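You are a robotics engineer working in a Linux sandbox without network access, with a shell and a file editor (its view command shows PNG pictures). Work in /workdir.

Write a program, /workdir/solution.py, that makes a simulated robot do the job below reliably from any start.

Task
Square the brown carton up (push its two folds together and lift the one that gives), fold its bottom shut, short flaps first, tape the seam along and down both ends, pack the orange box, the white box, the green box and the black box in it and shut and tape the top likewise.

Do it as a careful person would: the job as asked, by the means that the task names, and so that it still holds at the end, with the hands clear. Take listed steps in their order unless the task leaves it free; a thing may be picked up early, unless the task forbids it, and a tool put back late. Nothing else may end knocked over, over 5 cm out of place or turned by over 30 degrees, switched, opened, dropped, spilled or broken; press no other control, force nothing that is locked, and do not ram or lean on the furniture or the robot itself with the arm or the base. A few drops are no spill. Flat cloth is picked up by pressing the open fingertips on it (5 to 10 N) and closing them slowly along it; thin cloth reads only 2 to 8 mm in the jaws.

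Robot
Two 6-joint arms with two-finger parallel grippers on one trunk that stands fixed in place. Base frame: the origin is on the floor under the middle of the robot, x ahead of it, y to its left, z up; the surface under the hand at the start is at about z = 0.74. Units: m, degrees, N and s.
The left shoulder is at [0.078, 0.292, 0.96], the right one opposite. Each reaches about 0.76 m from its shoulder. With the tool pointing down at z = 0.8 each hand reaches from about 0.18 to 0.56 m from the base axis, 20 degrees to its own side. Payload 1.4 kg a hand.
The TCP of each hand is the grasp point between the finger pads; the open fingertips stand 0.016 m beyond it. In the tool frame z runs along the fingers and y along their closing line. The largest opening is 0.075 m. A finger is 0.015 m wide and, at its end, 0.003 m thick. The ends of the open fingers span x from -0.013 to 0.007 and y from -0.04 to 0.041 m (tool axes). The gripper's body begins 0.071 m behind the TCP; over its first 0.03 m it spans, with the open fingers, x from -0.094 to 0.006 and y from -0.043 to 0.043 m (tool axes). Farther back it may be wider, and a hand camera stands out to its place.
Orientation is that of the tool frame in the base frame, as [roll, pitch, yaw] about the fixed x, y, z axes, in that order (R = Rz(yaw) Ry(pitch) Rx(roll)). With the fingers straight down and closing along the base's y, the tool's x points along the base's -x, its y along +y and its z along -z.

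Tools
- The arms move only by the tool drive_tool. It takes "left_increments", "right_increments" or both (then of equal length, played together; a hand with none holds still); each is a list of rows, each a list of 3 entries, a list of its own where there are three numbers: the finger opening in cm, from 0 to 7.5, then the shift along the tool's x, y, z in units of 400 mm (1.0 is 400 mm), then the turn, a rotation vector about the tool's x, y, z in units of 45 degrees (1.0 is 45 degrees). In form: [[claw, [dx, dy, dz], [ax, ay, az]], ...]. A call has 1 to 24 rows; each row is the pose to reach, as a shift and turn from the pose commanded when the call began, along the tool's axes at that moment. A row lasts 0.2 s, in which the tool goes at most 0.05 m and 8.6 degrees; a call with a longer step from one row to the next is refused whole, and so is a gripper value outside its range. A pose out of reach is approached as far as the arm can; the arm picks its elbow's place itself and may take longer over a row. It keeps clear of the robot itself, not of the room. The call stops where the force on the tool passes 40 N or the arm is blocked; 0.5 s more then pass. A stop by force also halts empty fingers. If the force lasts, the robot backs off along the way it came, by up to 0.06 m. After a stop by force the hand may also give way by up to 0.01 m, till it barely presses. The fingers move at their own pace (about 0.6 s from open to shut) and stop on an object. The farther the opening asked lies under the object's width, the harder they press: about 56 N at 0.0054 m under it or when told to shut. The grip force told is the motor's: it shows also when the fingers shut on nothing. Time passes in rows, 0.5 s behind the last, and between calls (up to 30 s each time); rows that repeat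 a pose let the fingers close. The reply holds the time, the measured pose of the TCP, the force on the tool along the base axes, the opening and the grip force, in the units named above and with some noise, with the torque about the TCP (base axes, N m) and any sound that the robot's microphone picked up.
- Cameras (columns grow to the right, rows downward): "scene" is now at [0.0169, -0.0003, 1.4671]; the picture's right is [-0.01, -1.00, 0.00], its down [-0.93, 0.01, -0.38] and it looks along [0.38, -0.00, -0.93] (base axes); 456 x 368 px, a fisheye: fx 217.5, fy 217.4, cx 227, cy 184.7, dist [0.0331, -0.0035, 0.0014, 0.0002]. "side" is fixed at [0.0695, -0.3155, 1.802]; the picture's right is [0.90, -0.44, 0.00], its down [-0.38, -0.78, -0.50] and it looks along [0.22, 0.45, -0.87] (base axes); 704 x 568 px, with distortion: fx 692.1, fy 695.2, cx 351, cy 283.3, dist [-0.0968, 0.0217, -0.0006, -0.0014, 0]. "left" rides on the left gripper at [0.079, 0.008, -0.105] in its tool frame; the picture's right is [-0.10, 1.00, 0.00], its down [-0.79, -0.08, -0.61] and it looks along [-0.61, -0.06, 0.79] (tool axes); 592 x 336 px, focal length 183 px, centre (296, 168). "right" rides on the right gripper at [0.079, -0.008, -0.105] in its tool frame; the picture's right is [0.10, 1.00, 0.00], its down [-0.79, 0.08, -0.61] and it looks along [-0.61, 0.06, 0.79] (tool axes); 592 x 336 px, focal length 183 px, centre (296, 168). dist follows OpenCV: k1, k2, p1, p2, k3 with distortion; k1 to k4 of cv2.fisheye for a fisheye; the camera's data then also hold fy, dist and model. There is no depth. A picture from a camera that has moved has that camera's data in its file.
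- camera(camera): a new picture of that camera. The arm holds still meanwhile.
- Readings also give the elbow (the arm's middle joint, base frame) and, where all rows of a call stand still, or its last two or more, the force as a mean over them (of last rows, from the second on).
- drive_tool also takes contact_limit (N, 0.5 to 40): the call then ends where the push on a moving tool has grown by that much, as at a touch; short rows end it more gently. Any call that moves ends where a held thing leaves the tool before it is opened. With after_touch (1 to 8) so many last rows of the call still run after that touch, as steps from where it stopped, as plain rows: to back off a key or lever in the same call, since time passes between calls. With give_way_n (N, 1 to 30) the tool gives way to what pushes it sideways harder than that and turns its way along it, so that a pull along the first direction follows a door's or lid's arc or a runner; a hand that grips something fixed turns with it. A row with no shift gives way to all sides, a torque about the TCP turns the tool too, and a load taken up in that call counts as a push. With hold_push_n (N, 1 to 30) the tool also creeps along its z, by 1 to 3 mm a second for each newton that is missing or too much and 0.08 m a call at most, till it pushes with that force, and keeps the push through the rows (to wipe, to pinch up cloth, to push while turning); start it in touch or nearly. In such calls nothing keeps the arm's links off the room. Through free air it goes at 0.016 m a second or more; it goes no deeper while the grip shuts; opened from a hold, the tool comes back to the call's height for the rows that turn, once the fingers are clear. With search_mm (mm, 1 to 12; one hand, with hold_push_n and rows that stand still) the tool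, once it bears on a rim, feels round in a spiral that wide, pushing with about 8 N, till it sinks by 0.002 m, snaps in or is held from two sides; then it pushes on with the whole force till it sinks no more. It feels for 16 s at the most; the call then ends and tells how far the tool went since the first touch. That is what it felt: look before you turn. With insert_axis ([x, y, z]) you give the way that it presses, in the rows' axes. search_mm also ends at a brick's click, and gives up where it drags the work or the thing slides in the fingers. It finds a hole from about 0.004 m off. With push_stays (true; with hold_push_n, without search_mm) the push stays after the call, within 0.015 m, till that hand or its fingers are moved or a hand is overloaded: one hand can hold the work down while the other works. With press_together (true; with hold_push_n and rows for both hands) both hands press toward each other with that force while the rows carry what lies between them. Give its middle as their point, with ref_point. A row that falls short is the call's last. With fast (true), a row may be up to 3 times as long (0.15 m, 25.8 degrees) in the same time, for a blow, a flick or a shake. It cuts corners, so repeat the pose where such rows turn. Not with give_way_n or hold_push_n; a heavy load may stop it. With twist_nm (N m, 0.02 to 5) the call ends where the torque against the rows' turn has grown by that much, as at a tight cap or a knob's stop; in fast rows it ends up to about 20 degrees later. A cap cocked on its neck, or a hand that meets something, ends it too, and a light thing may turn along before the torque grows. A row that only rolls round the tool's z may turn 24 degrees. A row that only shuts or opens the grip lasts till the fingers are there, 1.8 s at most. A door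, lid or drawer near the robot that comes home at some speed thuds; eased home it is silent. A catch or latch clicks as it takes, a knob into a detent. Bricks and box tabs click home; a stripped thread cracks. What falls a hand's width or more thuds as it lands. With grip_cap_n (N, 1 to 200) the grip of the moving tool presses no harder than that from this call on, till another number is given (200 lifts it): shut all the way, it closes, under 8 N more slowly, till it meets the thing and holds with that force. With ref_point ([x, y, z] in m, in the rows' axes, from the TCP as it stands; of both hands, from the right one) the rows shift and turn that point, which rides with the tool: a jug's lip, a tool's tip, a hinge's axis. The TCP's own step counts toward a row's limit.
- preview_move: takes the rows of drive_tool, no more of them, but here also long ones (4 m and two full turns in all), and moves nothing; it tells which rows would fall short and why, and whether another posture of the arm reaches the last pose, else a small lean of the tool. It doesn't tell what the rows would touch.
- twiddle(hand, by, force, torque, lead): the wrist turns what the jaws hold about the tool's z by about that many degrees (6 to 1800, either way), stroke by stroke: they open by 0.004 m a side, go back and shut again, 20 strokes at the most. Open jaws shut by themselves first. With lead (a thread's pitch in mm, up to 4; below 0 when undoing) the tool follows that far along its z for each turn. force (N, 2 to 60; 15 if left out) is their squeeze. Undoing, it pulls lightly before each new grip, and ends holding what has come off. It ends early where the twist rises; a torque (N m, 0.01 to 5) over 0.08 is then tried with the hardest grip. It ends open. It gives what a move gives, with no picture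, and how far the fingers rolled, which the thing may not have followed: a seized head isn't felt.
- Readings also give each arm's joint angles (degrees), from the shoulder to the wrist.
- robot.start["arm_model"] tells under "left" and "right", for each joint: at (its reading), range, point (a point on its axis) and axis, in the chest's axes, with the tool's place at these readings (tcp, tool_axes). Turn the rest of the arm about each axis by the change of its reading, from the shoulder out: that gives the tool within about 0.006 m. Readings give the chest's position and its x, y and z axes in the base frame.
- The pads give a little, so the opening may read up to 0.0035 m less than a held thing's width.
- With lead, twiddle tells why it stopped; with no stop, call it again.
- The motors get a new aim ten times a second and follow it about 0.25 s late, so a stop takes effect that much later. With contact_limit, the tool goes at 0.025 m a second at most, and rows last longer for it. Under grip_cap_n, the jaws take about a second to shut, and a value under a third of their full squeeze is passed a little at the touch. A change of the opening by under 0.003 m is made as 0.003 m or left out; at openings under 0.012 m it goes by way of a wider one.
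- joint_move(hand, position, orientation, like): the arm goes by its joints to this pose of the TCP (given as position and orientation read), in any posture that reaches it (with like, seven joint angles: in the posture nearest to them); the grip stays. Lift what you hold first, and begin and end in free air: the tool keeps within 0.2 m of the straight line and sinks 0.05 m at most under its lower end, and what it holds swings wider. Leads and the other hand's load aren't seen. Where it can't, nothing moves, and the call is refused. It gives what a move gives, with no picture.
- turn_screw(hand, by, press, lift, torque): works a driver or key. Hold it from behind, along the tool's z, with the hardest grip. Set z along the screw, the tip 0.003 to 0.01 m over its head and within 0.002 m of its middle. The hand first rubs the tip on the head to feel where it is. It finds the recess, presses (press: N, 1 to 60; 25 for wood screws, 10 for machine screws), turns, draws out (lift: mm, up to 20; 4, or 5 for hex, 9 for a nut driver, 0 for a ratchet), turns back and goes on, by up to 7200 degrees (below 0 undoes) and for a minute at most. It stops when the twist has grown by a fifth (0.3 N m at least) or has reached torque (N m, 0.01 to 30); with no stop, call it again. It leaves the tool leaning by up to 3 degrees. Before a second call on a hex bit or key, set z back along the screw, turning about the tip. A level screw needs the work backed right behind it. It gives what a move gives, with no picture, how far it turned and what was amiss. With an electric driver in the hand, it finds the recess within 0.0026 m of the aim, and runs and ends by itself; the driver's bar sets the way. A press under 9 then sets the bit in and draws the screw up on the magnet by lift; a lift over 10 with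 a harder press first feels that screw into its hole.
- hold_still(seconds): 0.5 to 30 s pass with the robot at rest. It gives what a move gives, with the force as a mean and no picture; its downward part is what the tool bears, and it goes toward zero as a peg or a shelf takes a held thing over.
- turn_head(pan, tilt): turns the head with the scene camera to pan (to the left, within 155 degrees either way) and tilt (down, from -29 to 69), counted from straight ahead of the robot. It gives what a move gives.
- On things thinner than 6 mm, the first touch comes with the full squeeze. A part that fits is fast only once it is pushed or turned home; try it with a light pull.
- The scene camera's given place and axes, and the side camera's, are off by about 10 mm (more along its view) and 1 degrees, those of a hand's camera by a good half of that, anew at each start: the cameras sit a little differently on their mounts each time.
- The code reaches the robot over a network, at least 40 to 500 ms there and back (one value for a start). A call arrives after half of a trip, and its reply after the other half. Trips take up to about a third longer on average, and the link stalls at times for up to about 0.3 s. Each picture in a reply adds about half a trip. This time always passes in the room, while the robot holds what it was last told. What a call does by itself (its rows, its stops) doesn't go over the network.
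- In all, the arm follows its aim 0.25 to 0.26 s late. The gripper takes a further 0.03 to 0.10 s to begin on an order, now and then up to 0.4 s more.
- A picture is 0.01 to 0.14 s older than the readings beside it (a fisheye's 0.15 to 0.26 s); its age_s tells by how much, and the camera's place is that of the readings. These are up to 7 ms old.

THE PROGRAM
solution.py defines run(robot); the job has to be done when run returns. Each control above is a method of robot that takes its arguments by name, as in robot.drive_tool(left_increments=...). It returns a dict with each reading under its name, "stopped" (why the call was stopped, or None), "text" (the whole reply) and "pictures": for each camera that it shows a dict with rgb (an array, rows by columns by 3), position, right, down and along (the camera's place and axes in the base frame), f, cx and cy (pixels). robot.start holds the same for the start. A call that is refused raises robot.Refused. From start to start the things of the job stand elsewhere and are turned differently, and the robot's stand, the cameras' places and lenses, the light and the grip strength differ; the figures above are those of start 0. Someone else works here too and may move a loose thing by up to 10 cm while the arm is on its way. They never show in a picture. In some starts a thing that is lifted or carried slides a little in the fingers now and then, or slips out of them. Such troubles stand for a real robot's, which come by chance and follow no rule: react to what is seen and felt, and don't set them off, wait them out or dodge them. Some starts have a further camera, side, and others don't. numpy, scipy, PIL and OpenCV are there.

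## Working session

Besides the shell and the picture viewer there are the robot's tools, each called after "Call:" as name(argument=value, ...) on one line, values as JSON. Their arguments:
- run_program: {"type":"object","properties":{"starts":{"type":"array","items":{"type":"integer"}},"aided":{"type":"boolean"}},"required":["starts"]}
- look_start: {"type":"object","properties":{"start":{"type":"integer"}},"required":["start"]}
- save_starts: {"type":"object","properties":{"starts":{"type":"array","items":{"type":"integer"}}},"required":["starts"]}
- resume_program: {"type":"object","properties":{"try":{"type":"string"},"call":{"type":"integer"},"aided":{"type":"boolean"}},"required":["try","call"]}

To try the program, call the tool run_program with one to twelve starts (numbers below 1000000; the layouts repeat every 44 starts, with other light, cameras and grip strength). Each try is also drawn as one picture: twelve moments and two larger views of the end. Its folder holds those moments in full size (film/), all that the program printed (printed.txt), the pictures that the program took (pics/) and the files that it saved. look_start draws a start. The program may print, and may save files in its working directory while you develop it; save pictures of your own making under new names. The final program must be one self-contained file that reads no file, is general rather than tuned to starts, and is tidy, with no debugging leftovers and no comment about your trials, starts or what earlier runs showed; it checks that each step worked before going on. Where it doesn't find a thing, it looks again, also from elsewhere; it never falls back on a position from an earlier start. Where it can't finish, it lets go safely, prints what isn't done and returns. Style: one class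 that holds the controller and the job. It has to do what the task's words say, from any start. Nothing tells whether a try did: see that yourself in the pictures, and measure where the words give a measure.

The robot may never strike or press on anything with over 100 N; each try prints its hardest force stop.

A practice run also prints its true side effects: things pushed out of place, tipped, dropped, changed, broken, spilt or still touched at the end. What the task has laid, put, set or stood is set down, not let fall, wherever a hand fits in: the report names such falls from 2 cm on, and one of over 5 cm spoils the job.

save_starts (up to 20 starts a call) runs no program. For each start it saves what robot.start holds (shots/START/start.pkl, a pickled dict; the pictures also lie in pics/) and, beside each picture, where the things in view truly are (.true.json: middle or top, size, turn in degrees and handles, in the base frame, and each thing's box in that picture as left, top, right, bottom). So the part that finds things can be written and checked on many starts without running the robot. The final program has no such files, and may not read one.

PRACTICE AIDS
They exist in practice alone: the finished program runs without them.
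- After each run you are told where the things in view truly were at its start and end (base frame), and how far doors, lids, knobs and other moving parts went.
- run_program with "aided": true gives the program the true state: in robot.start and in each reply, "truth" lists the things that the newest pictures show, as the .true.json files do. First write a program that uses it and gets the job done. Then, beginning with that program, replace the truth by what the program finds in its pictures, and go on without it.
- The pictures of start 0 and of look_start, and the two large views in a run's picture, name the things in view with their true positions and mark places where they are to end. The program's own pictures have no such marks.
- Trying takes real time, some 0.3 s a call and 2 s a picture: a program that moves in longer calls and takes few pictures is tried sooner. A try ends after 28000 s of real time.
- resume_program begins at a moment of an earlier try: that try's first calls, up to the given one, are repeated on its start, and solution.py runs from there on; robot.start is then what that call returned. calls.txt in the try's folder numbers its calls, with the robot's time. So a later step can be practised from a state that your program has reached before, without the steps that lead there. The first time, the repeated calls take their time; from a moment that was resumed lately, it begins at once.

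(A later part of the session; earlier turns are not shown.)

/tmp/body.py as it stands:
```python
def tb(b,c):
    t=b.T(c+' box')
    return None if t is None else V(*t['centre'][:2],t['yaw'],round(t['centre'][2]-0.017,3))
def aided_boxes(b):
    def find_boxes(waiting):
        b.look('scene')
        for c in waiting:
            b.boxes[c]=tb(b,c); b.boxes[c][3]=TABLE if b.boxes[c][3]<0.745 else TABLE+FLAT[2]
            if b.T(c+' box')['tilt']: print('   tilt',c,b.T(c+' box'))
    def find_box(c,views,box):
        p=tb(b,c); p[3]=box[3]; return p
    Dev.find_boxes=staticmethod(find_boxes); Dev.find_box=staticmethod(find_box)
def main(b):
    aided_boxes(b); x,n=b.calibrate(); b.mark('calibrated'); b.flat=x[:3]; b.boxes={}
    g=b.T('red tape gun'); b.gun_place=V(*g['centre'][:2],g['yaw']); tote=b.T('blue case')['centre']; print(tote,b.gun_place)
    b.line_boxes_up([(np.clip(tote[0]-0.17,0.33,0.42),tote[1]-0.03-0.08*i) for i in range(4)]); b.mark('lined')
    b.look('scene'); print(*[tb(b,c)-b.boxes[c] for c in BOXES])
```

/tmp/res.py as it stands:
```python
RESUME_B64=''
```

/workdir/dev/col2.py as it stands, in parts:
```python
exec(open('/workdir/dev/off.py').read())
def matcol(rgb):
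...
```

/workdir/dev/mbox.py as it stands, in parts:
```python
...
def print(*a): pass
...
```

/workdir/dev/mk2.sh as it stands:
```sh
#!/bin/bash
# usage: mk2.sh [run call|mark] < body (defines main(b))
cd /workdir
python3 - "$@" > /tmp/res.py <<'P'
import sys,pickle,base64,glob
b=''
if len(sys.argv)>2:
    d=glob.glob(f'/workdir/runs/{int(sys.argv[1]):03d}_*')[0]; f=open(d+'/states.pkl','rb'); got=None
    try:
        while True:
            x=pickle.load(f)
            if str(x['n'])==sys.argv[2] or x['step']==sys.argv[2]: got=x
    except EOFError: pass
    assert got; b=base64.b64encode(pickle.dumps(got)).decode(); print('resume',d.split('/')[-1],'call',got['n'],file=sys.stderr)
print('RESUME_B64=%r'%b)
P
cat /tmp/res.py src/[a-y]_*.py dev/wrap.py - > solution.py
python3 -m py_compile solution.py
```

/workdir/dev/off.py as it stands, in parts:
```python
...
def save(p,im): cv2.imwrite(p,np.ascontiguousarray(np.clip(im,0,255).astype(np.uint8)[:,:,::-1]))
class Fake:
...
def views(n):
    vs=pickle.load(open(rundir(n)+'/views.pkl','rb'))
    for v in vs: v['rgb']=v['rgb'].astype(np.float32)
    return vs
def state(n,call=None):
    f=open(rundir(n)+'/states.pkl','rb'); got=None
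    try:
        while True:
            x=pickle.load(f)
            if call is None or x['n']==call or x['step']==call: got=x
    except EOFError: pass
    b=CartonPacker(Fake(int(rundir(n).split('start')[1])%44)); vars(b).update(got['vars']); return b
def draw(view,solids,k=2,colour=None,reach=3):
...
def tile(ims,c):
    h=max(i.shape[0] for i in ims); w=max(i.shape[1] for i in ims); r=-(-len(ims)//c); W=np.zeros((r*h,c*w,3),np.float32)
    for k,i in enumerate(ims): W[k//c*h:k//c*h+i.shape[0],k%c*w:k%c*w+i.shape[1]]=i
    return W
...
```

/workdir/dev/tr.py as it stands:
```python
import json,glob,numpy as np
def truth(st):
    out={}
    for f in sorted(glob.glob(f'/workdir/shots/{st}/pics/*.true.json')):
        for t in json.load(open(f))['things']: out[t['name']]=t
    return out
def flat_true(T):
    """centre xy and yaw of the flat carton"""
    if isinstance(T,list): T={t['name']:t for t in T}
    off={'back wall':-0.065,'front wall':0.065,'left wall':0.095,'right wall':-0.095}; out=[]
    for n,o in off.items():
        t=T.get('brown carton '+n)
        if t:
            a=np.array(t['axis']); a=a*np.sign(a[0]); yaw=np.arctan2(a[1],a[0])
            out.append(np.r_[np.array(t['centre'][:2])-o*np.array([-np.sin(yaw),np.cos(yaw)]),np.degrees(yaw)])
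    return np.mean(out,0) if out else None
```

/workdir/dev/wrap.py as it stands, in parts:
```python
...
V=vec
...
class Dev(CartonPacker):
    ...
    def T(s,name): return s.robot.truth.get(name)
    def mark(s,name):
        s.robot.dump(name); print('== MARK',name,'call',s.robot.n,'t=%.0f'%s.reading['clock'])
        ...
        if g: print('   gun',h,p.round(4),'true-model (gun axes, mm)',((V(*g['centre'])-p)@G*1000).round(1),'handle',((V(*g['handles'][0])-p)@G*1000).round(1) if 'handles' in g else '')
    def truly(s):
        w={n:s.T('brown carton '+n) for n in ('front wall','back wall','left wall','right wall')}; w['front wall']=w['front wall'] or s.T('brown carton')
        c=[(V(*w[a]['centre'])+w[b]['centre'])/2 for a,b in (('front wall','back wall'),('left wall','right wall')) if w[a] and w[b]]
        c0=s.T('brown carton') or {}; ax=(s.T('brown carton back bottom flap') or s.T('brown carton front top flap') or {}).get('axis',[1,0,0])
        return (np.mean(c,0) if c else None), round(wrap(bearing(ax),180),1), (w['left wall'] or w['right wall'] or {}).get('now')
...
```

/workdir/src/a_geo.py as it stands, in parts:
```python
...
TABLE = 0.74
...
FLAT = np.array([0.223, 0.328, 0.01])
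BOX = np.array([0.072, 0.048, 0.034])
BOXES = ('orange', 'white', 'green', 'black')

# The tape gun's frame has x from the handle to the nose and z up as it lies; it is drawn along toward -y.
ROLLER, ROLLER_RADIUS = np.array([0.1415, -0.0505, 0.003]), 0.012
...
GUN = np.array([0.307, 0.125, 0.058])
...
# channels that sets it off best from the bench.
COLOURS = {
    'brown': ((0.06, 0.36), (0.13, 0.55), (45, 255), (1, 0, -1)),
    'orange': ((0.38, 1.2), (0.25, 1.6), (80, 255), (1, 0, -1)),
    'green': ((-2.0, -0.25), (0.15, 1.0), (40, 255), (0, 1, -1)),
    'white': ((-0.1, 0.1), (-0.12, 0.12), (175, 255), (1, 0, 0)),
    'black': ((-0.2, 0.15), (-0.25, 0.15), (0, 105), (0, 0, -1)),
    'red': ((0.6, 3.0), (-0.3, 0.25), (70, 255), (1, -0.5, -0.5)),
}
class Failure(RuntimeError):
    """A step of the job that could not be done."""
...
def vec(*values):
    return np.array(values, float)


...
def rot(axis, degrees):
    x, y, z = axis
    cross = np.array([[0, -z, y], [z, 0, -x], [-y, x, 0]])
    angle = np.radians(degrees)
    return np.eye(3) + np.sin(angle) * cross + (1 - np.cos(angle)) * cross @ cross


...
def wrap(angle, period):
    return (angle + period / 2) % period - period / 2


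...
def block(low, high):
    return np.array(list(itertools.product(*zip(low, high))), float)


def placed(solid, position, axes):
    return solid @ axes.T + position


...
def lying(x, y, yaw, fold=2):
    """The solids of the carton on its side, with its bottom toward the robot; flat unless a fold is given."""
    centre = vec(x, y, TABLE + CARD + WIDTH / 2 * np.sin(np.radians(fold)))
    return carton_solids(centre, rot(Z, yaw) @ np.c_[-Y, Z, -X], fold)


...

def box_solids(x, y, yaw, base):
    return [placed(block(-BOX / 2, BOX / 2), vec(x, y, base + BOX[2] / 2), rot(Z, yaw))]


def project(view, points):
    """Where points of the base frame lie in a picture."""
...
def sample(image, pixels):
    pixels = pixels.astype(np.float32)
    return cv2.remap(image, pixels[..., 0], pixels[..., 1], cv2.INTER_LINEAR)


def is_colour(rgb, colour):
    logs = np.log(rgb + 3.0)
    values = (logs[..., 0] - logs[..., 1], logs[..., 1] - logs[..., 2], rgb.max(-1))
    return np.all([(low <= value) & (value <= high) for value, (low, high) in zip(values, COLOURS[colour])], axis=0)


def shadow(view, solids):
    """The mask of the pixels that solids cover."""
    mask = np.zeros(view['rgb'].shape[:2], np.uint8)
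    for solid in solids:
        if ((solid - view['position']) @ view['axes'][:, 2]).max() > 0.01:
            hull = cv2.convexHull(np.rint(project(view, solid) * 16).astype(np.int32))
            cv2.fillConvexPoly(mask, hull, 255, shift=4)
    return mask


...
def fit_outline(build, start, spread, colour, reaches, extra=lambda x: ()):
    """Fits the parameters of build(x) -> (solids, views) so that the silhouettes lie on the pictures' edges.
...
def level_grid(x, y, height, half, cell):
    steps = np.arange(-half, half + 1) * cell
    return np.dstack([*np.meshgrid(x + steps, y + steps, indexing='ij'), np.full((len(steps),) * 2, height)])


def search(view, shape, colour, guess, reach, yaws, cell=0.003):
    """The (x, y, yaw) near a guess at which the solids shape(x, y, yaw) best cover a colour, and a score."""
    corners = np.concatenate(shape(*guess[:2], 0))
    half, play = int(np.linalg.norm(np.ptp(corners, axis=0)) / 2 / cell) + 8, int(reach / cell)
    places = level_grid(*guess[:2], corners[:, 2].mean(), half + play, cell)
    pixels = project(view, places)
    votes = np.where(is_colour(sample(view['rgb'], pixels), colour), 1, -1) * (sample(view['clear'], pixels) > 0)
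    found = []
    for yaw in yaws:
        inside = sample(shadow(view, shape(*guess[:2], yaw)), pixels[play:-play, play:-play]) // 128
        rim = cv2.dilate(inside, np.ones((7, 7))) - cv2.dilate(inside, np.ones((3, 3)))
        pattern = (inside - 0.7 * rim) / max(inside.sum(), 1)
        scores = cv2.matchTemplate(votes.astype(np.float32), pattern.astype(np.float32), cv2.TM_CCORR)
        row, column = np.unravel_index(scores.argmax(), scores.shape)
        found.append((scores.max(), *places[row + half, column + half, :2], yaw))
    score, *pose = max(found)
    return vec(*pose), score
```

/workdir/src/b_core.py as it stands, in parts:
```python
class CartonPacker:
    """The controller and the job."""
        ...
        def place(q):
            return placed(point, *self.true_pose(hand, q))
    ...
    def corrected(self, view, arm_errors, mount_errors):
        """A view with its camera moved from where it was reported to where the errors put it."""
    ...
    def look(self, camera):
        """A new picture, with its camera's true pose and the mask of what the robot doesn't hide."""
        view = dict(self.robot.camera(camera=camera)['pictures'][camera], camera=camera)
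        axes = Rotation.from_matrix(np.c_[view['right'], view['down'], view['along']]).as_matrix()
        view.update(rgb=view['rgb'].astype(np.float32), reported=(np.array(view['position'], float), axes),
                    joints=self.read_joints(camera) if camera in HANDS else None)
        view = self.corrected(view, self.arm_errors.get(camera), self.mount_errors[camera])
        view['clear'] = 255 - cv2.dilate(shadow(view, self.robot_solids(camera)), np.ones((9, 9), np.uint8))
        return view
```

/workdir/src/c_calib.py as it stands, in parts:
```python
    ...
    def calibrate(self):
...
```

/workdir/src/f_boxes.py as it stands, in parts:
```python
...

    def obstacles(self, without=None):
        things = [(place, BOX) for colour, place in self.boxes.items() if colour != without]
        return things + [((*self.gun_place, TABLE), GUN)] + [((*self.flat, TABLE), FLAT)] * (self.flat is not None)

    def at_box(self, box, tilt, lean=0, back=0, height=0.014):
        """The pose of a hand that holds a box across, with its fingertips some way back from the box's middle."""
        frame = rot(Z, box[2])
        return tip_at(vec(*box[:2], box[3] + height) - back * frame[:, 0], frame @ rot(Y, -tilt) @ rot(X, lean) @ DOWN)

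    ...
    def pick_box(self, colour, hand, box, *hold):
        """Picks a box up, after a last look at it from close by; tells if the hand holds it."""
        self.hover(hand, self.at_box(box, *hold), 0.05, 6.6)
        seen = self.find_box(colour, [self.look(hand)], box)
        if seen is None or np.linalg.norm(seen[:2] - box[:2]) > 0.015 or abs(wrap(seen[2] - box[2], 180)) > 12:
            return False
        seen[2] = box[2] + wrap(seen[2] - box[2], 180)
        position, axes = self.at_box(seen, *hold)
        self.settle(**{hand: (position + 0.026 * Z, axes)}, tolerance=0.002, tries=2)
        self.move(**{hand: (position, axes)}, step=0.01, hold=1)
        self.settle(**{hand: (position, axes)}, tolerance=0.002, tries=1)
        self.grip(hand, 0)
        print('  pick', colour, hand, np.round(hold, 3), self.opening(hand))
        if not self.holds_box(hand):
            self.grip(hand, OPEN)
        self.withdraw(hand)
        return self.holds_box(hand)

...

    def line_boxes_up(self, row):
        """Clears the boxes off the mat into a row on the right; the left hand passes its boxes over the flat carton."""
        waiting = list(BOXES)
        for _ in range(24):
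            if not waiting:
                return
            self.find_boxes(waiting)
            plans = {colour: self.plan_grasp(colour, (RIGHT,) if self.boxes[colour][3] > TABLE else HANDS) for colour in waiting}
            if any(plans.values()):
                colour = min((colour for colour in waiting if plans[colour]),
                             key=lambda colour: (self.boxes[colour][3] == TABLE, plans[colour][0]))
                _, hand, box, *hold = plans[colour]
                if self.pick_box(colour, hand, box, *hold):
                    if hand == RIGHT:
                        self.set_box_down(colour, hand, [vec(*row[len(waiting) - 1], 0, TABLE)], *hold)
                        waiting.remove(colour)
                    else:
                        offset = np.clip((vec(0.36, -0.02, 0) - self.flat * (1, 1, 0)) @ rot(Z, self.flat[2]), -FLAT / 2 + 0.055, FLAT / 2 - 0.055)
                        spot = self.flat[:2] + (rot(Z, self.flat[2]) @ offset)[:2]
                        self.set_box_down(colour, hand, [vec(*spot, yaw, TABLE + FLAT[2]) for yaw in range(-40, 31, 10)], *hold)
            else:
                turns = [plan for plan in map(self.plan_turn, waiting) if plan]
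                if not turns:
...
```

View /workdir/v/a.png

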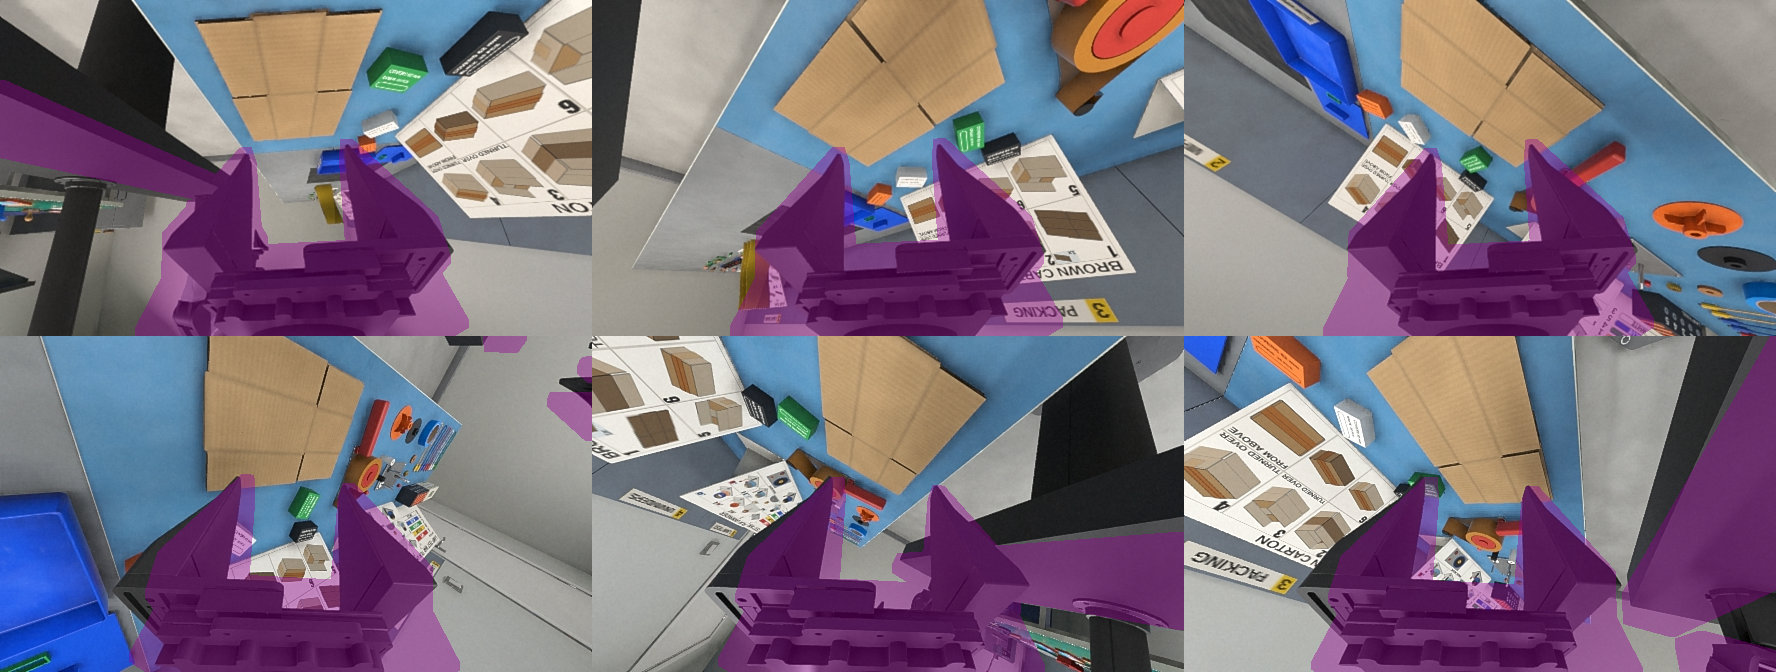

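```bash
cd /workdir; python3 - <<'E'
import re
s=open('src/a_geo.py').read()
s=s.replace('''def shadow(view, solids):''','''def balanced(rgb):
    """A picture with its exposure and colour cast taken out by the look of the bench mat, if that is in it."""
    mat = rgb[is_colour(rgb, 'mat')]
    gain = MAT / np.median(mat, axis=0) if len(mat) > 1500 else 1
    return np.where(rgb.min(-1, keepdims=True) > 248, 255, np.minimum(rgb * gain, 255)).astype(np.float32)


def shadow(view, solids):''')
s=s.replace("COLOURS = {\n","MAT = np.array([93, 145, 184])\nCOLOURS = {\n    'mat': ((-0.7, -0.28), (-0.45, -0.08), (110, 255), None),\n")
open('src/a_geo.py','w').write(s)
s=open('src/b_core.py').read()
s=s.replace("rgb=view['rgb'].astype(np.float32), reported","rgb=balanced(view['rgb']), reported")
open('src/b_core.py','w').write(s)
s=open('dev/off.py').read()
s=s.replace("for v in vs: v['rgb']=v['rgb'].astype(np.float32)","for v in vs: v['rgb']=balanced(v['rgb'])")
s+='''
def cviews(r):
    b=state(r); return b,[b.corrected(v,b.arm_errors.get(v['camera']),b.mount_errors[v['camera']]) for v in views(r)]
'''
open('dev/off.py','w').write(s)
E
cat > dev/col3.py <<'E'
exec(open('/workdir/dev/off.py').read())
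S={}
for r in ((53,8),(54,20),(54,26)):
    b,vs=cviews(r); T=truth(r[1])
    for v in vs[:16]:
        sol={c:box_solids(*T[c+' box']['centre'][:2],T[c+' box']['yaw'],TABLE)[0] for c in BOXES}
        k='scene' if v['camera']=='scene' else 'hand'; er=lambda m:cv2.erode(m,np.ones((3,3)))>0
        for c,s in sol.items():
            oth=shadow(v,[x for d,x in sol.items() if d!=c])==0; top=shadow(v,[s[s[:,2]>0.76]]); al=shadow(v,[s])
            S.setdefault((c,k,'top'),[]).append(v['rgb'][er(top)&oth&(v['clear']>0)]); S.setdefault((c,k,'side'),[]).append(v['rgb'][er(al-top)&oth&(v['clear']>0)])
        S.setdefault(('grey',k,''),[]).append(v['rgb'][er(shadow(v,[block((0.32,-0.55,0.74),(0.42,-0.3,0.7401))]))&(v['clear']>0)])
        S.setdefault(('brown',k,''),[]).append(v['rgb'][er(shadow(v,lying(*flat_true(T))))&(v['clear']>0)])
for k,m in sorted(S.items()):
    m=np.concatenate(m); P=(5,25,50,75,95)
    if len(m): print(*k,len(m),'B',np.percentile(m.max(1),P).round(),*np.percentile(-np.diff(np.log(m+3.0)),P,axis=0).T.round(2))
E
python3 dev/col3.py
```

```text
black hand side 13619 B [32. 37. 41. 45. 85.] [-0.64 -0.3  -0.19 -0.15 -0.1 ] [-0.33 -0.22 -0.17 -0.13 -0.09]
black hand top 9735 B [ 57.  70.  97. 135. 198.] [-0.11 -0.04 -0.02 -0.    0.02] [-0.08 -0.02 -0.    0.01  0.03]
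black scene side 249 B [33. 36. 40. 62. 89.] [-0.69 -0.51 -0.45 -0.3  -0.17] [-0.35 -0.29 -0.25 -0.21 -0.15]
black scene top 666 B [ 66.  77.  90. 108. 136.] [-0.21 -0.05 -0.03 -0.02 -0.  ] [-0.11 -0.05 -0.02 -0.01  0.  ]
brown hand  826705 B [147. 170. 182. 192. 209.] [0.15 0.18 0.19 0.2  0.22] [0.26 0.3  0.31 0.32 0.34]
brown scene  25494 B [165. 176. 182. 186. 193.] [0.12 0.18 0.18 0.19 0.2 ] [0.19 0.29 0.3  0.31 0.32]
green hand side 10700 B [ 61.  70.  78.  88. 105.] [-1.17 -1.05 -0.98 -0.91 -0.62] [-0.06  0.33  0.45  0.5   0.56]
green hand top 13635 B [162. 172. 184. 210. 248.] [-0.95 -0.81 -0.64 -0.46 -0.29] [0.19 0.3  0.41 0.51 0.58]
green scene side 194 B [55. 59. 69. 82. 99.] [-1.69 -1.18 -1.03 -0.88 -0.7 ] [-0.06  0.13  0.25  0.41  0.59]
green scene top 701 B [162. 177. 185. 194. 213.] [-0.86 -0.74 -0.66 -0.6  -0.51] [0.27 0.35 0.41 0.45 0.52]
grey hand  38032 B [136. 145. 156. 167. 176.] [-0.07 -0.05 -0.04 -0.02 -0.01] [-0.03 -0.02 -0.02 -0.01 -0.  ]
grey scene  6669 B [143. 147. 154. 164. 168.] [-0.04 -0.03 -0.03 -0.03 -0.01] [-0.03 -0.02 -0.02 -0.01 -0.01]
orange hand side 12890 B [ 85. 109. 124. 137. 154.] [0.08 0.62 0.68 0.71 0.74] [-0.1   0.32  0.48  0.54  0.61]
orange hand top 11095 B [185. 228. 240. 255. 255.] [0.44 0.51 0.56 0.62 0.75] [0.34 0.58 0.64 0.72 0.97]
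orange scene side 202 B [102. 110. 116. 122. 130.] [0.23 0.44 0.59 0.69 0.8 ] [-0.06  0.09  0.28  0.42  0.67]
orange scene top 636 B [203. 219. 227. 236. 254.] [0.46 0.53 0.57 0.62 0.7 ] [0.29 0.52 0.6  0.67 0.76]
white hand side 15275 B [104. 123. 140. 153. 171.] [-0.16 -0.08 -0.06 -0.04 -0.02] [-0.12 -0.05 -0.03 -0.02  0.  ]
white hand top 13158 B [179. 239. 255. 255. 255.] [-0.01  0.   -0.    0.    0.03] [-0.01  0.   -0.    0.    0.03]
white scene side 228 B [116. 126. 135. 149. 167.] [-0.16 -0.1  -0.07 -0.04 -0.02] [-0.11 -0.07 -0.04 -0.02 -0.  ]
white scene top 715 B [214. 229. 240. 255. 255.] [-0.02 -0.    0.    0.01  0.02] [-0.02 -0.    0.    0.01  0.03]
```

```bash
cd /workdir; python3 - <<'E'
s=open('src/a_geo.py').read()
i=s.index('def search(')
s=s[:i]+'''def search(view, shape, colour, guess, reach, yaws, cell=0.003, core=slice(None)):
    """The (x, y, yaw) near a guess at which the solids shape(x, y, yaw) best match a colour, and a score up to 1.

    The core solids should have the colour, and nothing should have it just outside all the solids.
    """
    corners = np.concatenate(shape(*guess[:2], 0))
    half, play = int(np.linalg.norm(np.ptp(corners, axis=0)) / 1.5 / cell) + 8, int(reach / cell)
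    places = level_grid(*guess[:2], np.concatenate(shape(*guess[:2], 0)[core])[:, 2].mean(), half + play, cell)
    pixels = project(view, places)
    votes = np.where(is_colour(sample(view['rgb'], pixels), colour), 1, -1) * (sample(view['clear'], pixels) > 0)
    found = []
    for yaw in yaws:
        solids = shape(*guess[:2], yaw)
        inside, whole = (sample(shadow(view, part), pixels[play:-play, play:-play]) // 128
                         for part in (solids[core], solids))
        rim = cv2.dilate(whole, np.ones((7, 7))) - whole
        pattern = inside / max(inside.sum(), 1) - rim / max(rim.sum(), 1)
        scores = cv2.matchTemplate(votes.astype(np.float32), pattern.astype(np.float32) / 2, cv2.TM_CCORR)
        row, column = np.unravel_index(scores.argmax(), scores.shape)
        found.append((scores.max(), *places[row + half, column + half, :2], yaw))
    score, *pose = max(found)
    return vec(*pose), score


def locate(view, shape, colour, guess, reach, turn, core=slice(None)):
    """A coarse search within some reach and turn of a guess, and then a fine one."""
    guess = search(view, shape, colour, guess, reach, guess[2] + np.arange(-turn, turn + 1, 10), 0.004, core)[0]
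    return search(view, shape, colour, guess, 0.015, guess[2] + np.arange(-14, 15, 2), 0.0015, core)


'''
s=s.replace('''    return [placed(block(-BOX / 2, BOX / 2), vec(x, y, base + BOX[2] / 2), rot(Z, yaw))]''','''    """A box's top face and the whole box."""
    return [placed(block(BOX * (-0.5, -0.5, low), BOX * (0.5, 0.5, 1)), vec(x, y, base), rot(Z, yaw)) for low in (1, 0)]''')
s=s.replace("'orange': ((0.38, 1.2), (0.25, 1.6), (80, 255), (1, 0, -1)),","'orange': ((0.36, 0.9), (0.3, 1.6), (165, 255), (1, 0, -1)),")
s=s.replace("'green': ((-2.0, -0.25), (0.15, 1.0), (40, 255), (0, 1, -1)),","'green': ((-2.0, -0.25), (0.12, 1.0), (125, 255), (0, 1, -1)),")
s=s.replace("'white': ((-0.1, 0.1), (-0.12, 0.12), (175, 255), (1, 0, 0)),","'white': ((-0.12, 0.1), (-0.1, 0.1), (198, 255), (1, 0, 0)),")
s=s.replace("'black': ((-0.2, 0.15), (-0.25, 0.15), (0, 105), (0, 0, -1)),","'black': ((-0.25, 0.15), (-0.25, 0.15), (0, 115), (0, 0, -1)),\n    'grey': ((-0.1, 0.04), (-0.08, 0.05), (115, 200), None),")
open('src/a_geo.py','w').write(s)
E
cat > dev/tbox.py <<'E'
exec(open('/workdir/dev/off.py').read())
import time
R={}
def rec(k,p,sc,t,tag):
    e=vec(*(p[:2]-t['centre'][:2])*1000,wrap(p[2]-t['yaw'],180)); R.setdefault(k,[]).append((*e,sc))
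    if np.hypot(*e[:2])>lim or abs(e[2])>lim: print(tag,k,e.round(),round(sc,2))
lim=6
for r in ((53,8),(54,20),(54,26)):
    b,vs=cviews(r); T=truth(r[1])
    for n,v in enumerate(vs[:16]):
        for c in BOXES:
            t=T[c+' box']; sh=lambda *x:box_solids(*x,TABLE)
            if v['camera']=='scene': rec(('scene',c),*locate(v,sh,c,(0.5,-0.05,0),0.32,90,slice(1)),t,(r,n))
            else:
                px=project(v,sh(*t['centre'][:2],t['yaw'])[1])[None]
                if sample(v['clear'],px).all() and np.linalg.norm(v['position']-t['centre'])<0.36: rec(('hand',c),*locate(v,sh,c,vec(*t['centre'][:2],t['yaw'])+(0.007,-0.006,5),0.03,20,slice(1)),t,(r,n))
lim=25
for st in range(44):
    b=CartonPacker(Fake(st)); T=truth(st); v=b.look('scene')
    for c in BOXES:
        t=T[c+' box']; sh=lambda *x:box_solids(*x,TABLE); px=project(v,sh(*t['centre'][:2],t['yaw'])[1])[None]
        if sample(v['clear'],px).all():
            t0=time.time(); rec(('start',c),*locate(v,sh,c,(0.5,-0.05,0),0.32,90,slice(1)),t,st)
print(time.time()-t0)
for k,e in sorted(R.items()): e=np.array(e); print(k,len(e),'mean',e.mean(0).round(2),'sd',e.std(0).round(2),'min score',e[:,3].min().round(2))
E
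python3 dev/tbox.py
```

```text
((53, 8), 0) ('scene', 'orange') [ -4.   0. -16.] 0.67
((53, 8), 15) ('scene', 'orange') [ -4.   0. -16.] 0.66
((53, 8), 15) ('scene', 'black') [ 1. -3.  9.] 0.77
((54, 26), 0) ('scene', 'orange') [-7.  4.  7.] 0.8
((54, 26), 0) ('scene', 'black') [-5. -1.  7.] 0.73
((54, 26), 15) ('scene', 'orange') [-7.  5.  7.] 0.8
((54, 26), 15) ('scene', 'black') [-5. -1.  7.] 0.73
0 ('start', 'orange') [-26.  -5.   7.] 0.78
0 ('start', 'white') [-27.  -9.   2.] 0.86
0 ('start', 'green') [-28.  -7.  -5.] 0.83
1 ('start', 'orange') [21. 16. -9.] 0.75
1 ('start', 'white') [23. 15.  1.] 0.88
2 ('start', 'orange') [-26.   4.   1.] 0.78
3 ('start', 'black') [-25.  -6.   2.] 0.68
5 ('start', 'orange') [-25.   0.   1.] 0.7
6 ('start', 'orange') [-126.  365.    1.] 0.31
6 ('start', 'white') [-11. -24.  -8.] 0.76
11 ('start', 'white') [ 3. 25. -1.] 0.89
11 ('start', 'green') [ 4. 27. -7.] 0.83
17 ('start', 'orange') [-31. -12.   7.] 0.73
17 ('start', 'white') [-28. -16.  -2.] 0.84
17 ('start', 'green') [-31. -20.   3.] 0.8
21 ('start', 'orange') [-34.   3.   0.] 0.71
21 ('start', 'white') [-24.   8.   8.] 0.81
21 ('start', 'green') [-29.  -0.  -7.] 0.78
22 ('start', 'white') [ 47. -84.   7.] 0.55
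22 ('start', 'green') [-11.  24.   1.] 0.86
35 ('start', 'black') [-134. -633.   64.] 0.58
0.03177285194396973
('scene', 'black') 6 mean [-2.92 -1.5   4.    0.78] sd [2.67 0.82 4.43 0.04] min score 0.73
('scene', 'green') 6 mean [ 0.17  0.   -0.67  0.85] sd [0.37 1.22 3.14 0.02] min score 0.83
('scene', 'orange') 6 mean [-5.17  2.08 -2.33  0.75] sd [1.03 1.99 9.88 0.06] min score 0.66
('scene', 'white') 6 mean [1.08 0.17 1.67 0.87] sd [1.37 0.24 0.75 0.01] min score 0.85
('start', 'black') 12 mean [-20.46 -53.17   6.17   0.69] sd [ 35.83 175.    18.29   0.06] min score 0.58
('start', 'green') 30 mean [-5.77  3.88 -0.87  0.84] sd [11.55 10.95  3.84  0.04] min score 0.76
('start', 'orange') 26 mean [-12.92  17.19   0.96   0.71] sd [26.21 70.05  7.04  0.12] min score 0.31
('start', 'white') 33 mean [-2.03  0.26  0.67  0.83] sd [15.82 18.45  4.39  0.07] min score 0.55
```

```bash
cd /workdir; sed -i "s/'orange': ((0.36, 0.9), (0.3, 1.6), (165, 255)/'orange': ((0.3, 0.9), (0.2, 1.6), (175, 255)/" src/a_geo.py; python3 - <<'E'
exec(open('/workdir/dev/off.py').read())
ims=[]
for st,c in ((22,'white'),(35,'black'),(6,'orange'),(1,'orange')):
    b=CartonPacker(Fake(st)); T=truth(st); v=b.look('scene'); p=project(v,vec(*T[c+' box']['centre'])).astype(int)
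    cut=(slice(max(p[1]-25,0),p[1]+25),slice(p[0]-35,p[0]+35)); a=v['rgb'][cut]; m=is_colour(a,c)[...,None]*np.ones(3)*255
    ims.append(cv2.resize(np.vstack([a,m]).astype(np.float32),None,fx=4,fy=4,interpolation=0))
save('v/a.png',tile(ims,4))
E
```

```text
(no output)
```

View /workdir/v/a.png

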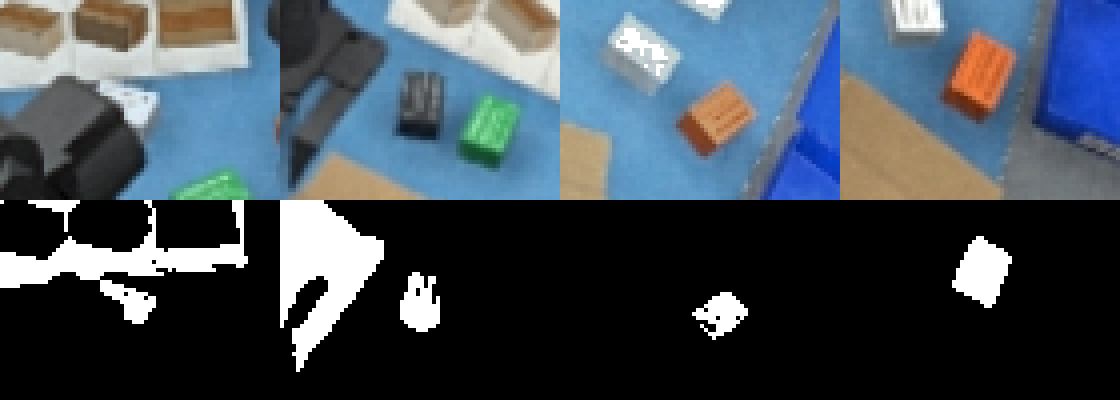

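```bash
cd /workdir; sed -i 's/keepdims=True) > 248, 255/keepdims=True) > 236, 255/' src/a_geo.py; python3 - <<'E'
exec(open('/workdir/dev/off.py').read())
ims=[]
for r in ((54,26),(53,8)):
    b,vs=cviews(r); g=truth(r[1])['red tape gun']; print(g); G=rot(Z,g['yaw'])
    def seen(v):
        px=project(v,placed(vec((-0.15,0,0),(0.09,0.06,0),(0.09,-0.06,0)),vec(*g['centre']),G))[None]
        return (sample(v['clear'],px)>0).sum()-np.linalg.norm(v['position']-g['centre'])
    for v in sorted([v for v in vs if v['camera']=='left'],key=seen)[-2:]: ims.append(v['rgb'])
vs=views(48); print([(v['n'],v['camera']) for v in vs]); vs=views(52); print([(v['n'],v['camera']) for v in vs])
save('v/a.png',tile(ims,2))
E
```

```text
{'name': 'red tape gun', 'centre': [0.409, 0.329, 0.769], 'size': [0.307, 0.125, 0.058], 'yaw': 10.0, 'tilt': 0, 'foot_top_z': [0.74, 0.798], 'handles': [[0.32, 0.296, 0.769]], 'box': [222, 162, 293, 310]}
{'name': 'red tape gun', 'centre': [0.482, 0.339, 0.769], 'size': [0.307, 0.125, 0.058], 'yaw': 12.0, 'tilt': 0, 'foot_top_z': [0.74, 0.798], 'handles': [[0.394, 0.303, 0.769]], 'box': [131, 171, 204, 248]}
[(70, 'scene'), (71, 'scene'), (86, 'scene'), (98, 'scene'), (112, 'scene'), (113, 'right'), (125, 'scene'), (126, 'right')]
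[(185, 'scene'), (186, 'left'), (195, 'scene'), (196, 'left'), (208, 'scene'), (209, 'scene'), (234, 'scene')]
```

View /workdir/v/a.png

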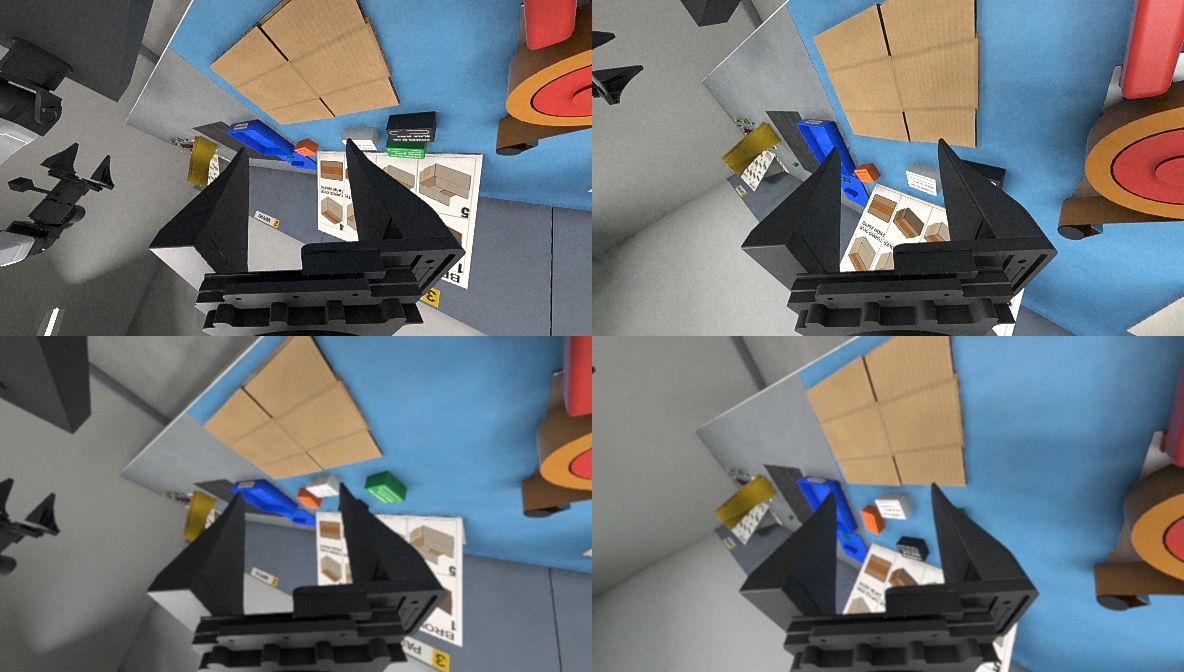

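```bash
cd /workdir; cat > /tmp/g.py <<'E'
exec(open('/workdir/dev/off.py').read())
VS=[]
for r in ((54,26),(53,8),(54,20)):
    b,vs=cviews(r); g=truth(r[1]).get('red tape gun')
    if not g: continue
    G=rot(Z,g['yaw'])
    for v in vs[:16]:
        if v['camera']!='right': VS.append(dict(v,position=(v['position']-g['centre'])@G,axes=G.T@v['axes']))
def disc(c,r,z0,z1): return np.array([(c[0]+r*np.cos(a),c[1]+r*np.sin(a),z) for a in np.radians(range(0,360,20)) for z in (z0,z1)])
def parts(x): return [disc(x[:2],x[2],x[3]-0.001,x[3]),block(x[4:7],x[7:10])]
x0=vec(0.035,0.008,0.038,0.029,-0.153,-0.028,-0.014,-0.024,-0.006,0.014)
x,n=fit_outline(lambda x:(parts(x),VS),x0,[0.004]*10,'red',(10,6,4,3,2)); print(x,n.T)
good=np.argsort(-n[:,0])[:2]
save('v/a.png',tile([draw(VS[i],parts(x),1.5,'red') for i in good]+[draw(VS[0],parts(x),3,'red')[300:804,300:1188]],3))
E
python3 /tmp/g.py
```

```text
[ 0.038   0.0131  0.0357  0.024  -0.1476 -0.0216 -0.0201 -0.0208 -0.0029  0.0107] [[18 80  0  0  0  0 61 65 18 18 34  0  0  0  0 51 38 18]
 [18 76  0  0  0  0 47 48 18 18 15  0  0  0  0 45 26 18]]
```

View /workdir/v/a.png

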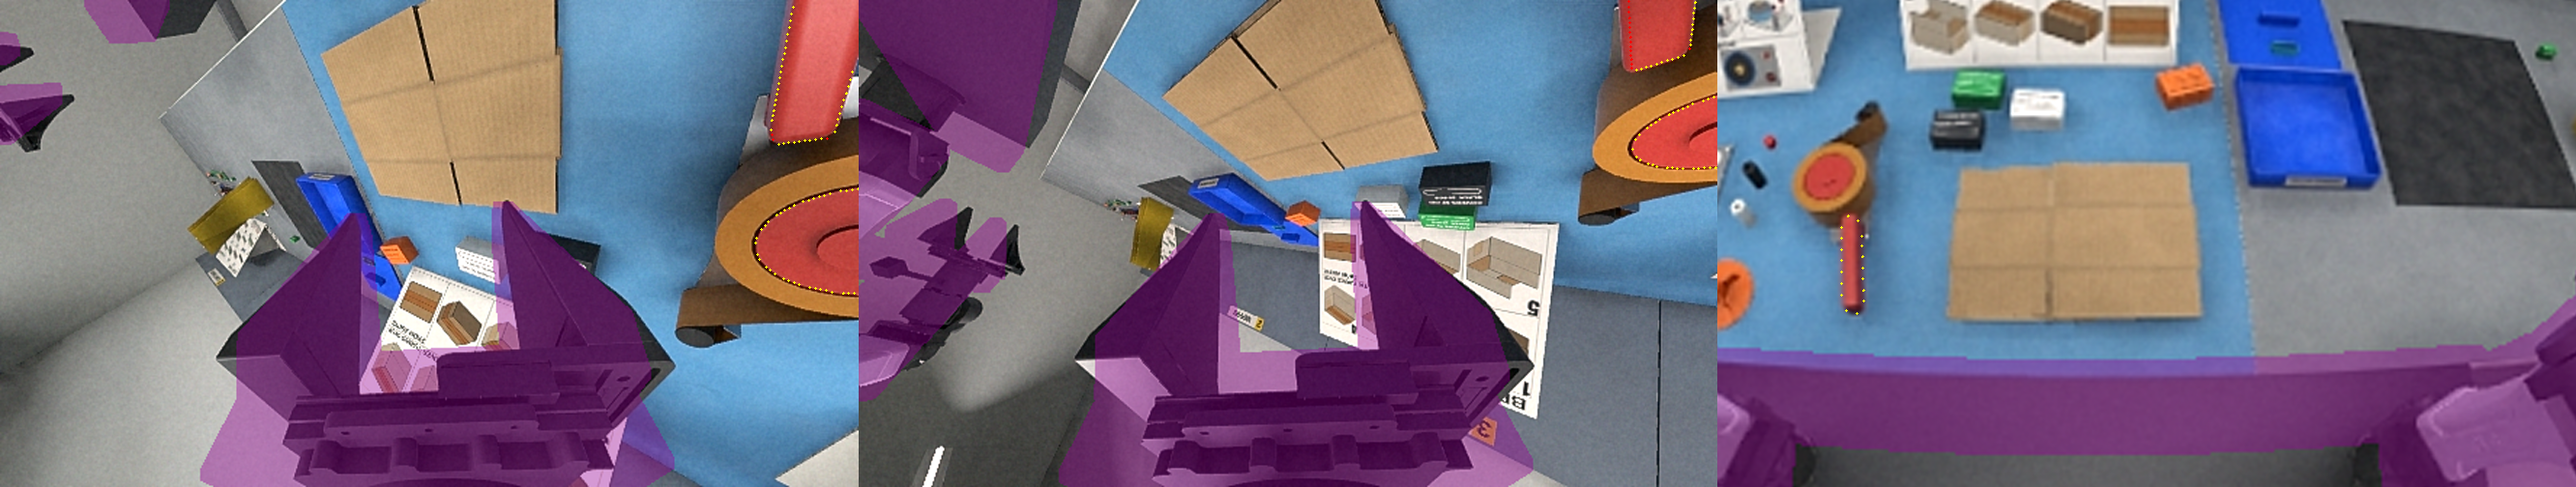

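```bash
cd /workdir; python3 - <<'E'
s=open('src/a_geo.py').read()
s=s.replace("BOXES = ('orange', 'white', 'green', 'black')\n","BOXES = ('orange', 'white', 'green', 'black')\nTOTE = np.array([0.19, 0.19, 0.042])\n")
s=s.replace("    'red': (","    'blue': ((-2.0, -0.3), (-2.5, -0.7), (70, 255), None),\n    'red': (")
s=s.replace('''def box_solids(x, y, yaw, base):
    """A box's top face and the whole box."""
    return [placed(block(BOX * (-0.5, -0.5, low), BOX * (0.5, 0.5, 1)), vec(x, y, base), rot(Z, yaw)) for low in (1, 0)]
''','''def box_solids(x, y, yaw, base=TABLE, size=BOX):
    """A box's top face and the whole box."""
    return [placed(block(size * (-0.5, -0.5, low), size * (0.5, 0.5, 1)), vec(x, y, base), rot(Z, yaw)) for low in (1, 0)]


def gun_solids(position, axes):
    """The red parts of the tape gun: its handle and the hub of its roll."""
    hub = np.array([vec(0.035, 0.008, 0.025) + rot(Z, angle) @ (0.0365 * X) for angle in range(0, 360, 24)])
    return [placed(solid, position, axes) for solid in (block((-0.152, -0.027, -0.015), (-0.024, -0.007, 0.014)), hub)]


def gun_lying(x, y, yaw):
    return gun_solids(vec(x, y, TABLE + GUN[2] / 2), rot(Z, yaw))
''')
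open('src/a_geo.py','w').write(s)
s=open('src/f_boxes.py').read()
i=s.index('    def obstacles'); j=s.index('    def at_box')
s=s[:i]+'''    def find_row(self, view):
        """Places for the boxes side by side, on a bare stretch of the bench to the right of the mat."""
        places = level_grid(0.36, -0.48, TABLE, 80, 0.005)
        bare = is_colour(cv2.blur(sample(view['rgb'], project(view, places)), (3, 3)), 'grey')
        free = (cv2.blur(bare.astype(np.float32), (79, 25)) > 0.99) & (np.abs(places[..., 0] - 0.36) < 0.07)
        if not free.any():
            raise Failure('there is no room for the boxes')
        x, y, _ = min(places[free], key=lambda place: 3 * abs(place[0] - 0.41) + abs(place[1] + 0.42))
        return [vec(x, y + 0.115 - 0.08 * i, 0, TABLE) for i in range(len(BOXES))]

    def find_box(self, colour, view, guess, reach):
        """A box's place in a picture, within some reach of a guess, or None."""
        found, score = locate(view, functools.partial(box_solids, base=guess[3]), colour, guess, reach, 90, slice(1))
        self.box_show(colour, view, found, score)
        return vec(*found[:2], guess[2] + wrap(found[2] - guess[2], 180), guess[3]) if score > 0.5 else None

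    def find_boxes(self, colours):
        view = self.look('scene')
        for colour in colours:
            guess = self.boxes.get(colour, vec(0.5, -0.03, 0, TABLE))
            self.boxes[colour] = self.find_box(colour, view, guess, 0.13 if colour in self.boxes else 0.3)

    def take_stock(self):
        """Finds the things on the bench."""
        view = self.look('scene')
        self.gun_place, score = locate(view, gun_lying, 'red', (0.46, 0.33, 0), 0.22, 40)
        print('gun', self.gun_place, score, self.T('red tape gun'))
        tote, score = locate(view, functools.partial(box_solids, size=TOTE), 'blue', (0.5, -0.32, 0), 0.15, 10)
        print('tote', tote, score)
        self.row = self.find_row(view)
        self.boxes = {}
        self.find_boxes(BOXES)
        beyond = max(place[0] for place in self.boxes.values()) + 0.07
        self.fixtures = [((*tote, TABLE), TOTE), ((beyond + 0.5, 0, 0, TABLE), np.ones(3))]

    def obstacles(self, without=None):
        things = [(place, BOX) for colour, place in self.boxes.items() if colour != without] + self.fixtures
        return things + [((*self.gun_place, TABLE), GUN)] + [((*self.flat, TABLE), FLAT)] * (self.flat is not None)

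'''+s[j:]
s=s.replace("seen = self.find_box(colour, [self.look(hand)], box)","seen = self.find_box(colour, self.look(hand), box, 0.03)")
s=s.replace("abs(wrap(seen[2] - box[2], 180)) > 12","abs(seen[2] - box[2]) > 14").replace("        seen[2] = box[2] + wrap(seen[2] - box[2], 180)\n","")
s=s.replace("def line_boxes_up(self, row):","def line_boxes_up(self):").replace("[vec(*row[len(waiting) - 1], 0, TABLE)]","[self.row[len(waiting) - 1]]")
open('src/f_boxes.py','w').write(s)
s=open('dev/wrap.py').read()
s=s.replace("    def truly(s):",'''    def box_show(s,c,v,p,sc):
        t=s.T(c+' box')
        if t:
            e=V(*(p[:2]-t['centre'][:2])*1000,wrap(p[2]-t['yaw'],180))
            if v['camera']!='scene' or np.abs(e).max()>7 or sc<0.65: print('   see',c,v['camera'],e.round(),round(sc,2),'tilt %s'%t['tilt'] if t['tilt'] else '')
        elif sc<0.65: print('   see',c,v['camera'],p,round(sc,2))
    def truly(s):''')
open('dev/wrap.py','w').write(s)
E
python3 - <<'E'
exec(open('/workdir/dev/off.py').read())
for r in ((54,26),(53,8),(54,20)):
    b,vs=cviews(r); b.look=lambda c:vs[15]; b.T=lambda n:truth(r[1]).get(n,{}).get('centre'); b.box_show=lambda *a:0
    b.take_stock(); print(b.row[0],b.row[3])
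E
```

```text
gun [ 0.4115  0.334  10.    ] 0.66310936 [0.409, 0.329, 0.769]
tote [ 0.556 -0.326  0.   ] 0.6450207
[ 0.365 -0.305  0.     0.74 ] [ 0.365 -0.545  0.     0.74 ]
gun [ 0.488  0.345 14.   ] 0.62509173 [0.482, 0.339, 0.769]
tote [ 0.6255 -0.3195  0.    ] 0.671683
[ 0.41  -0.305  0.     0.74 ] [ 0.41  -0.545  0.     0.74 ]
gun [ 0.4625  0.3345 14.    ] 0.64144796 None
tote [ 0.6095 -0.327  -2.    ] 0.67227805
[ 0.41  -0.305  0.     0.74 ] [ 0.41  -0.545  0.     0.74 ]
```

```bash
cd /workdir; cat > dev/lib3.py <<'E'
def tb(b,c):
    t=b.T(c+' box')
    return V(0,0,0,0) if t is None else V(*t['centre'][:2],t['yaw'],round(t['centre'][2]-0.017,3))
E
cat dev/lib3.py - > /tmp/body.py <<'E'
def main(b):
    x,n=b.calibrate(); b.mark('calibrated'); b.flat=x[:3]; b.take_stock()
    b.line_boxes_up(); b.mark('lined')
    b.look('scene'); print(*[tb(b,c)-b.boxes[c] for c in BOXES])
E
dev/mk2.sh < /tmp/body.py
```

```text
(no output)
```

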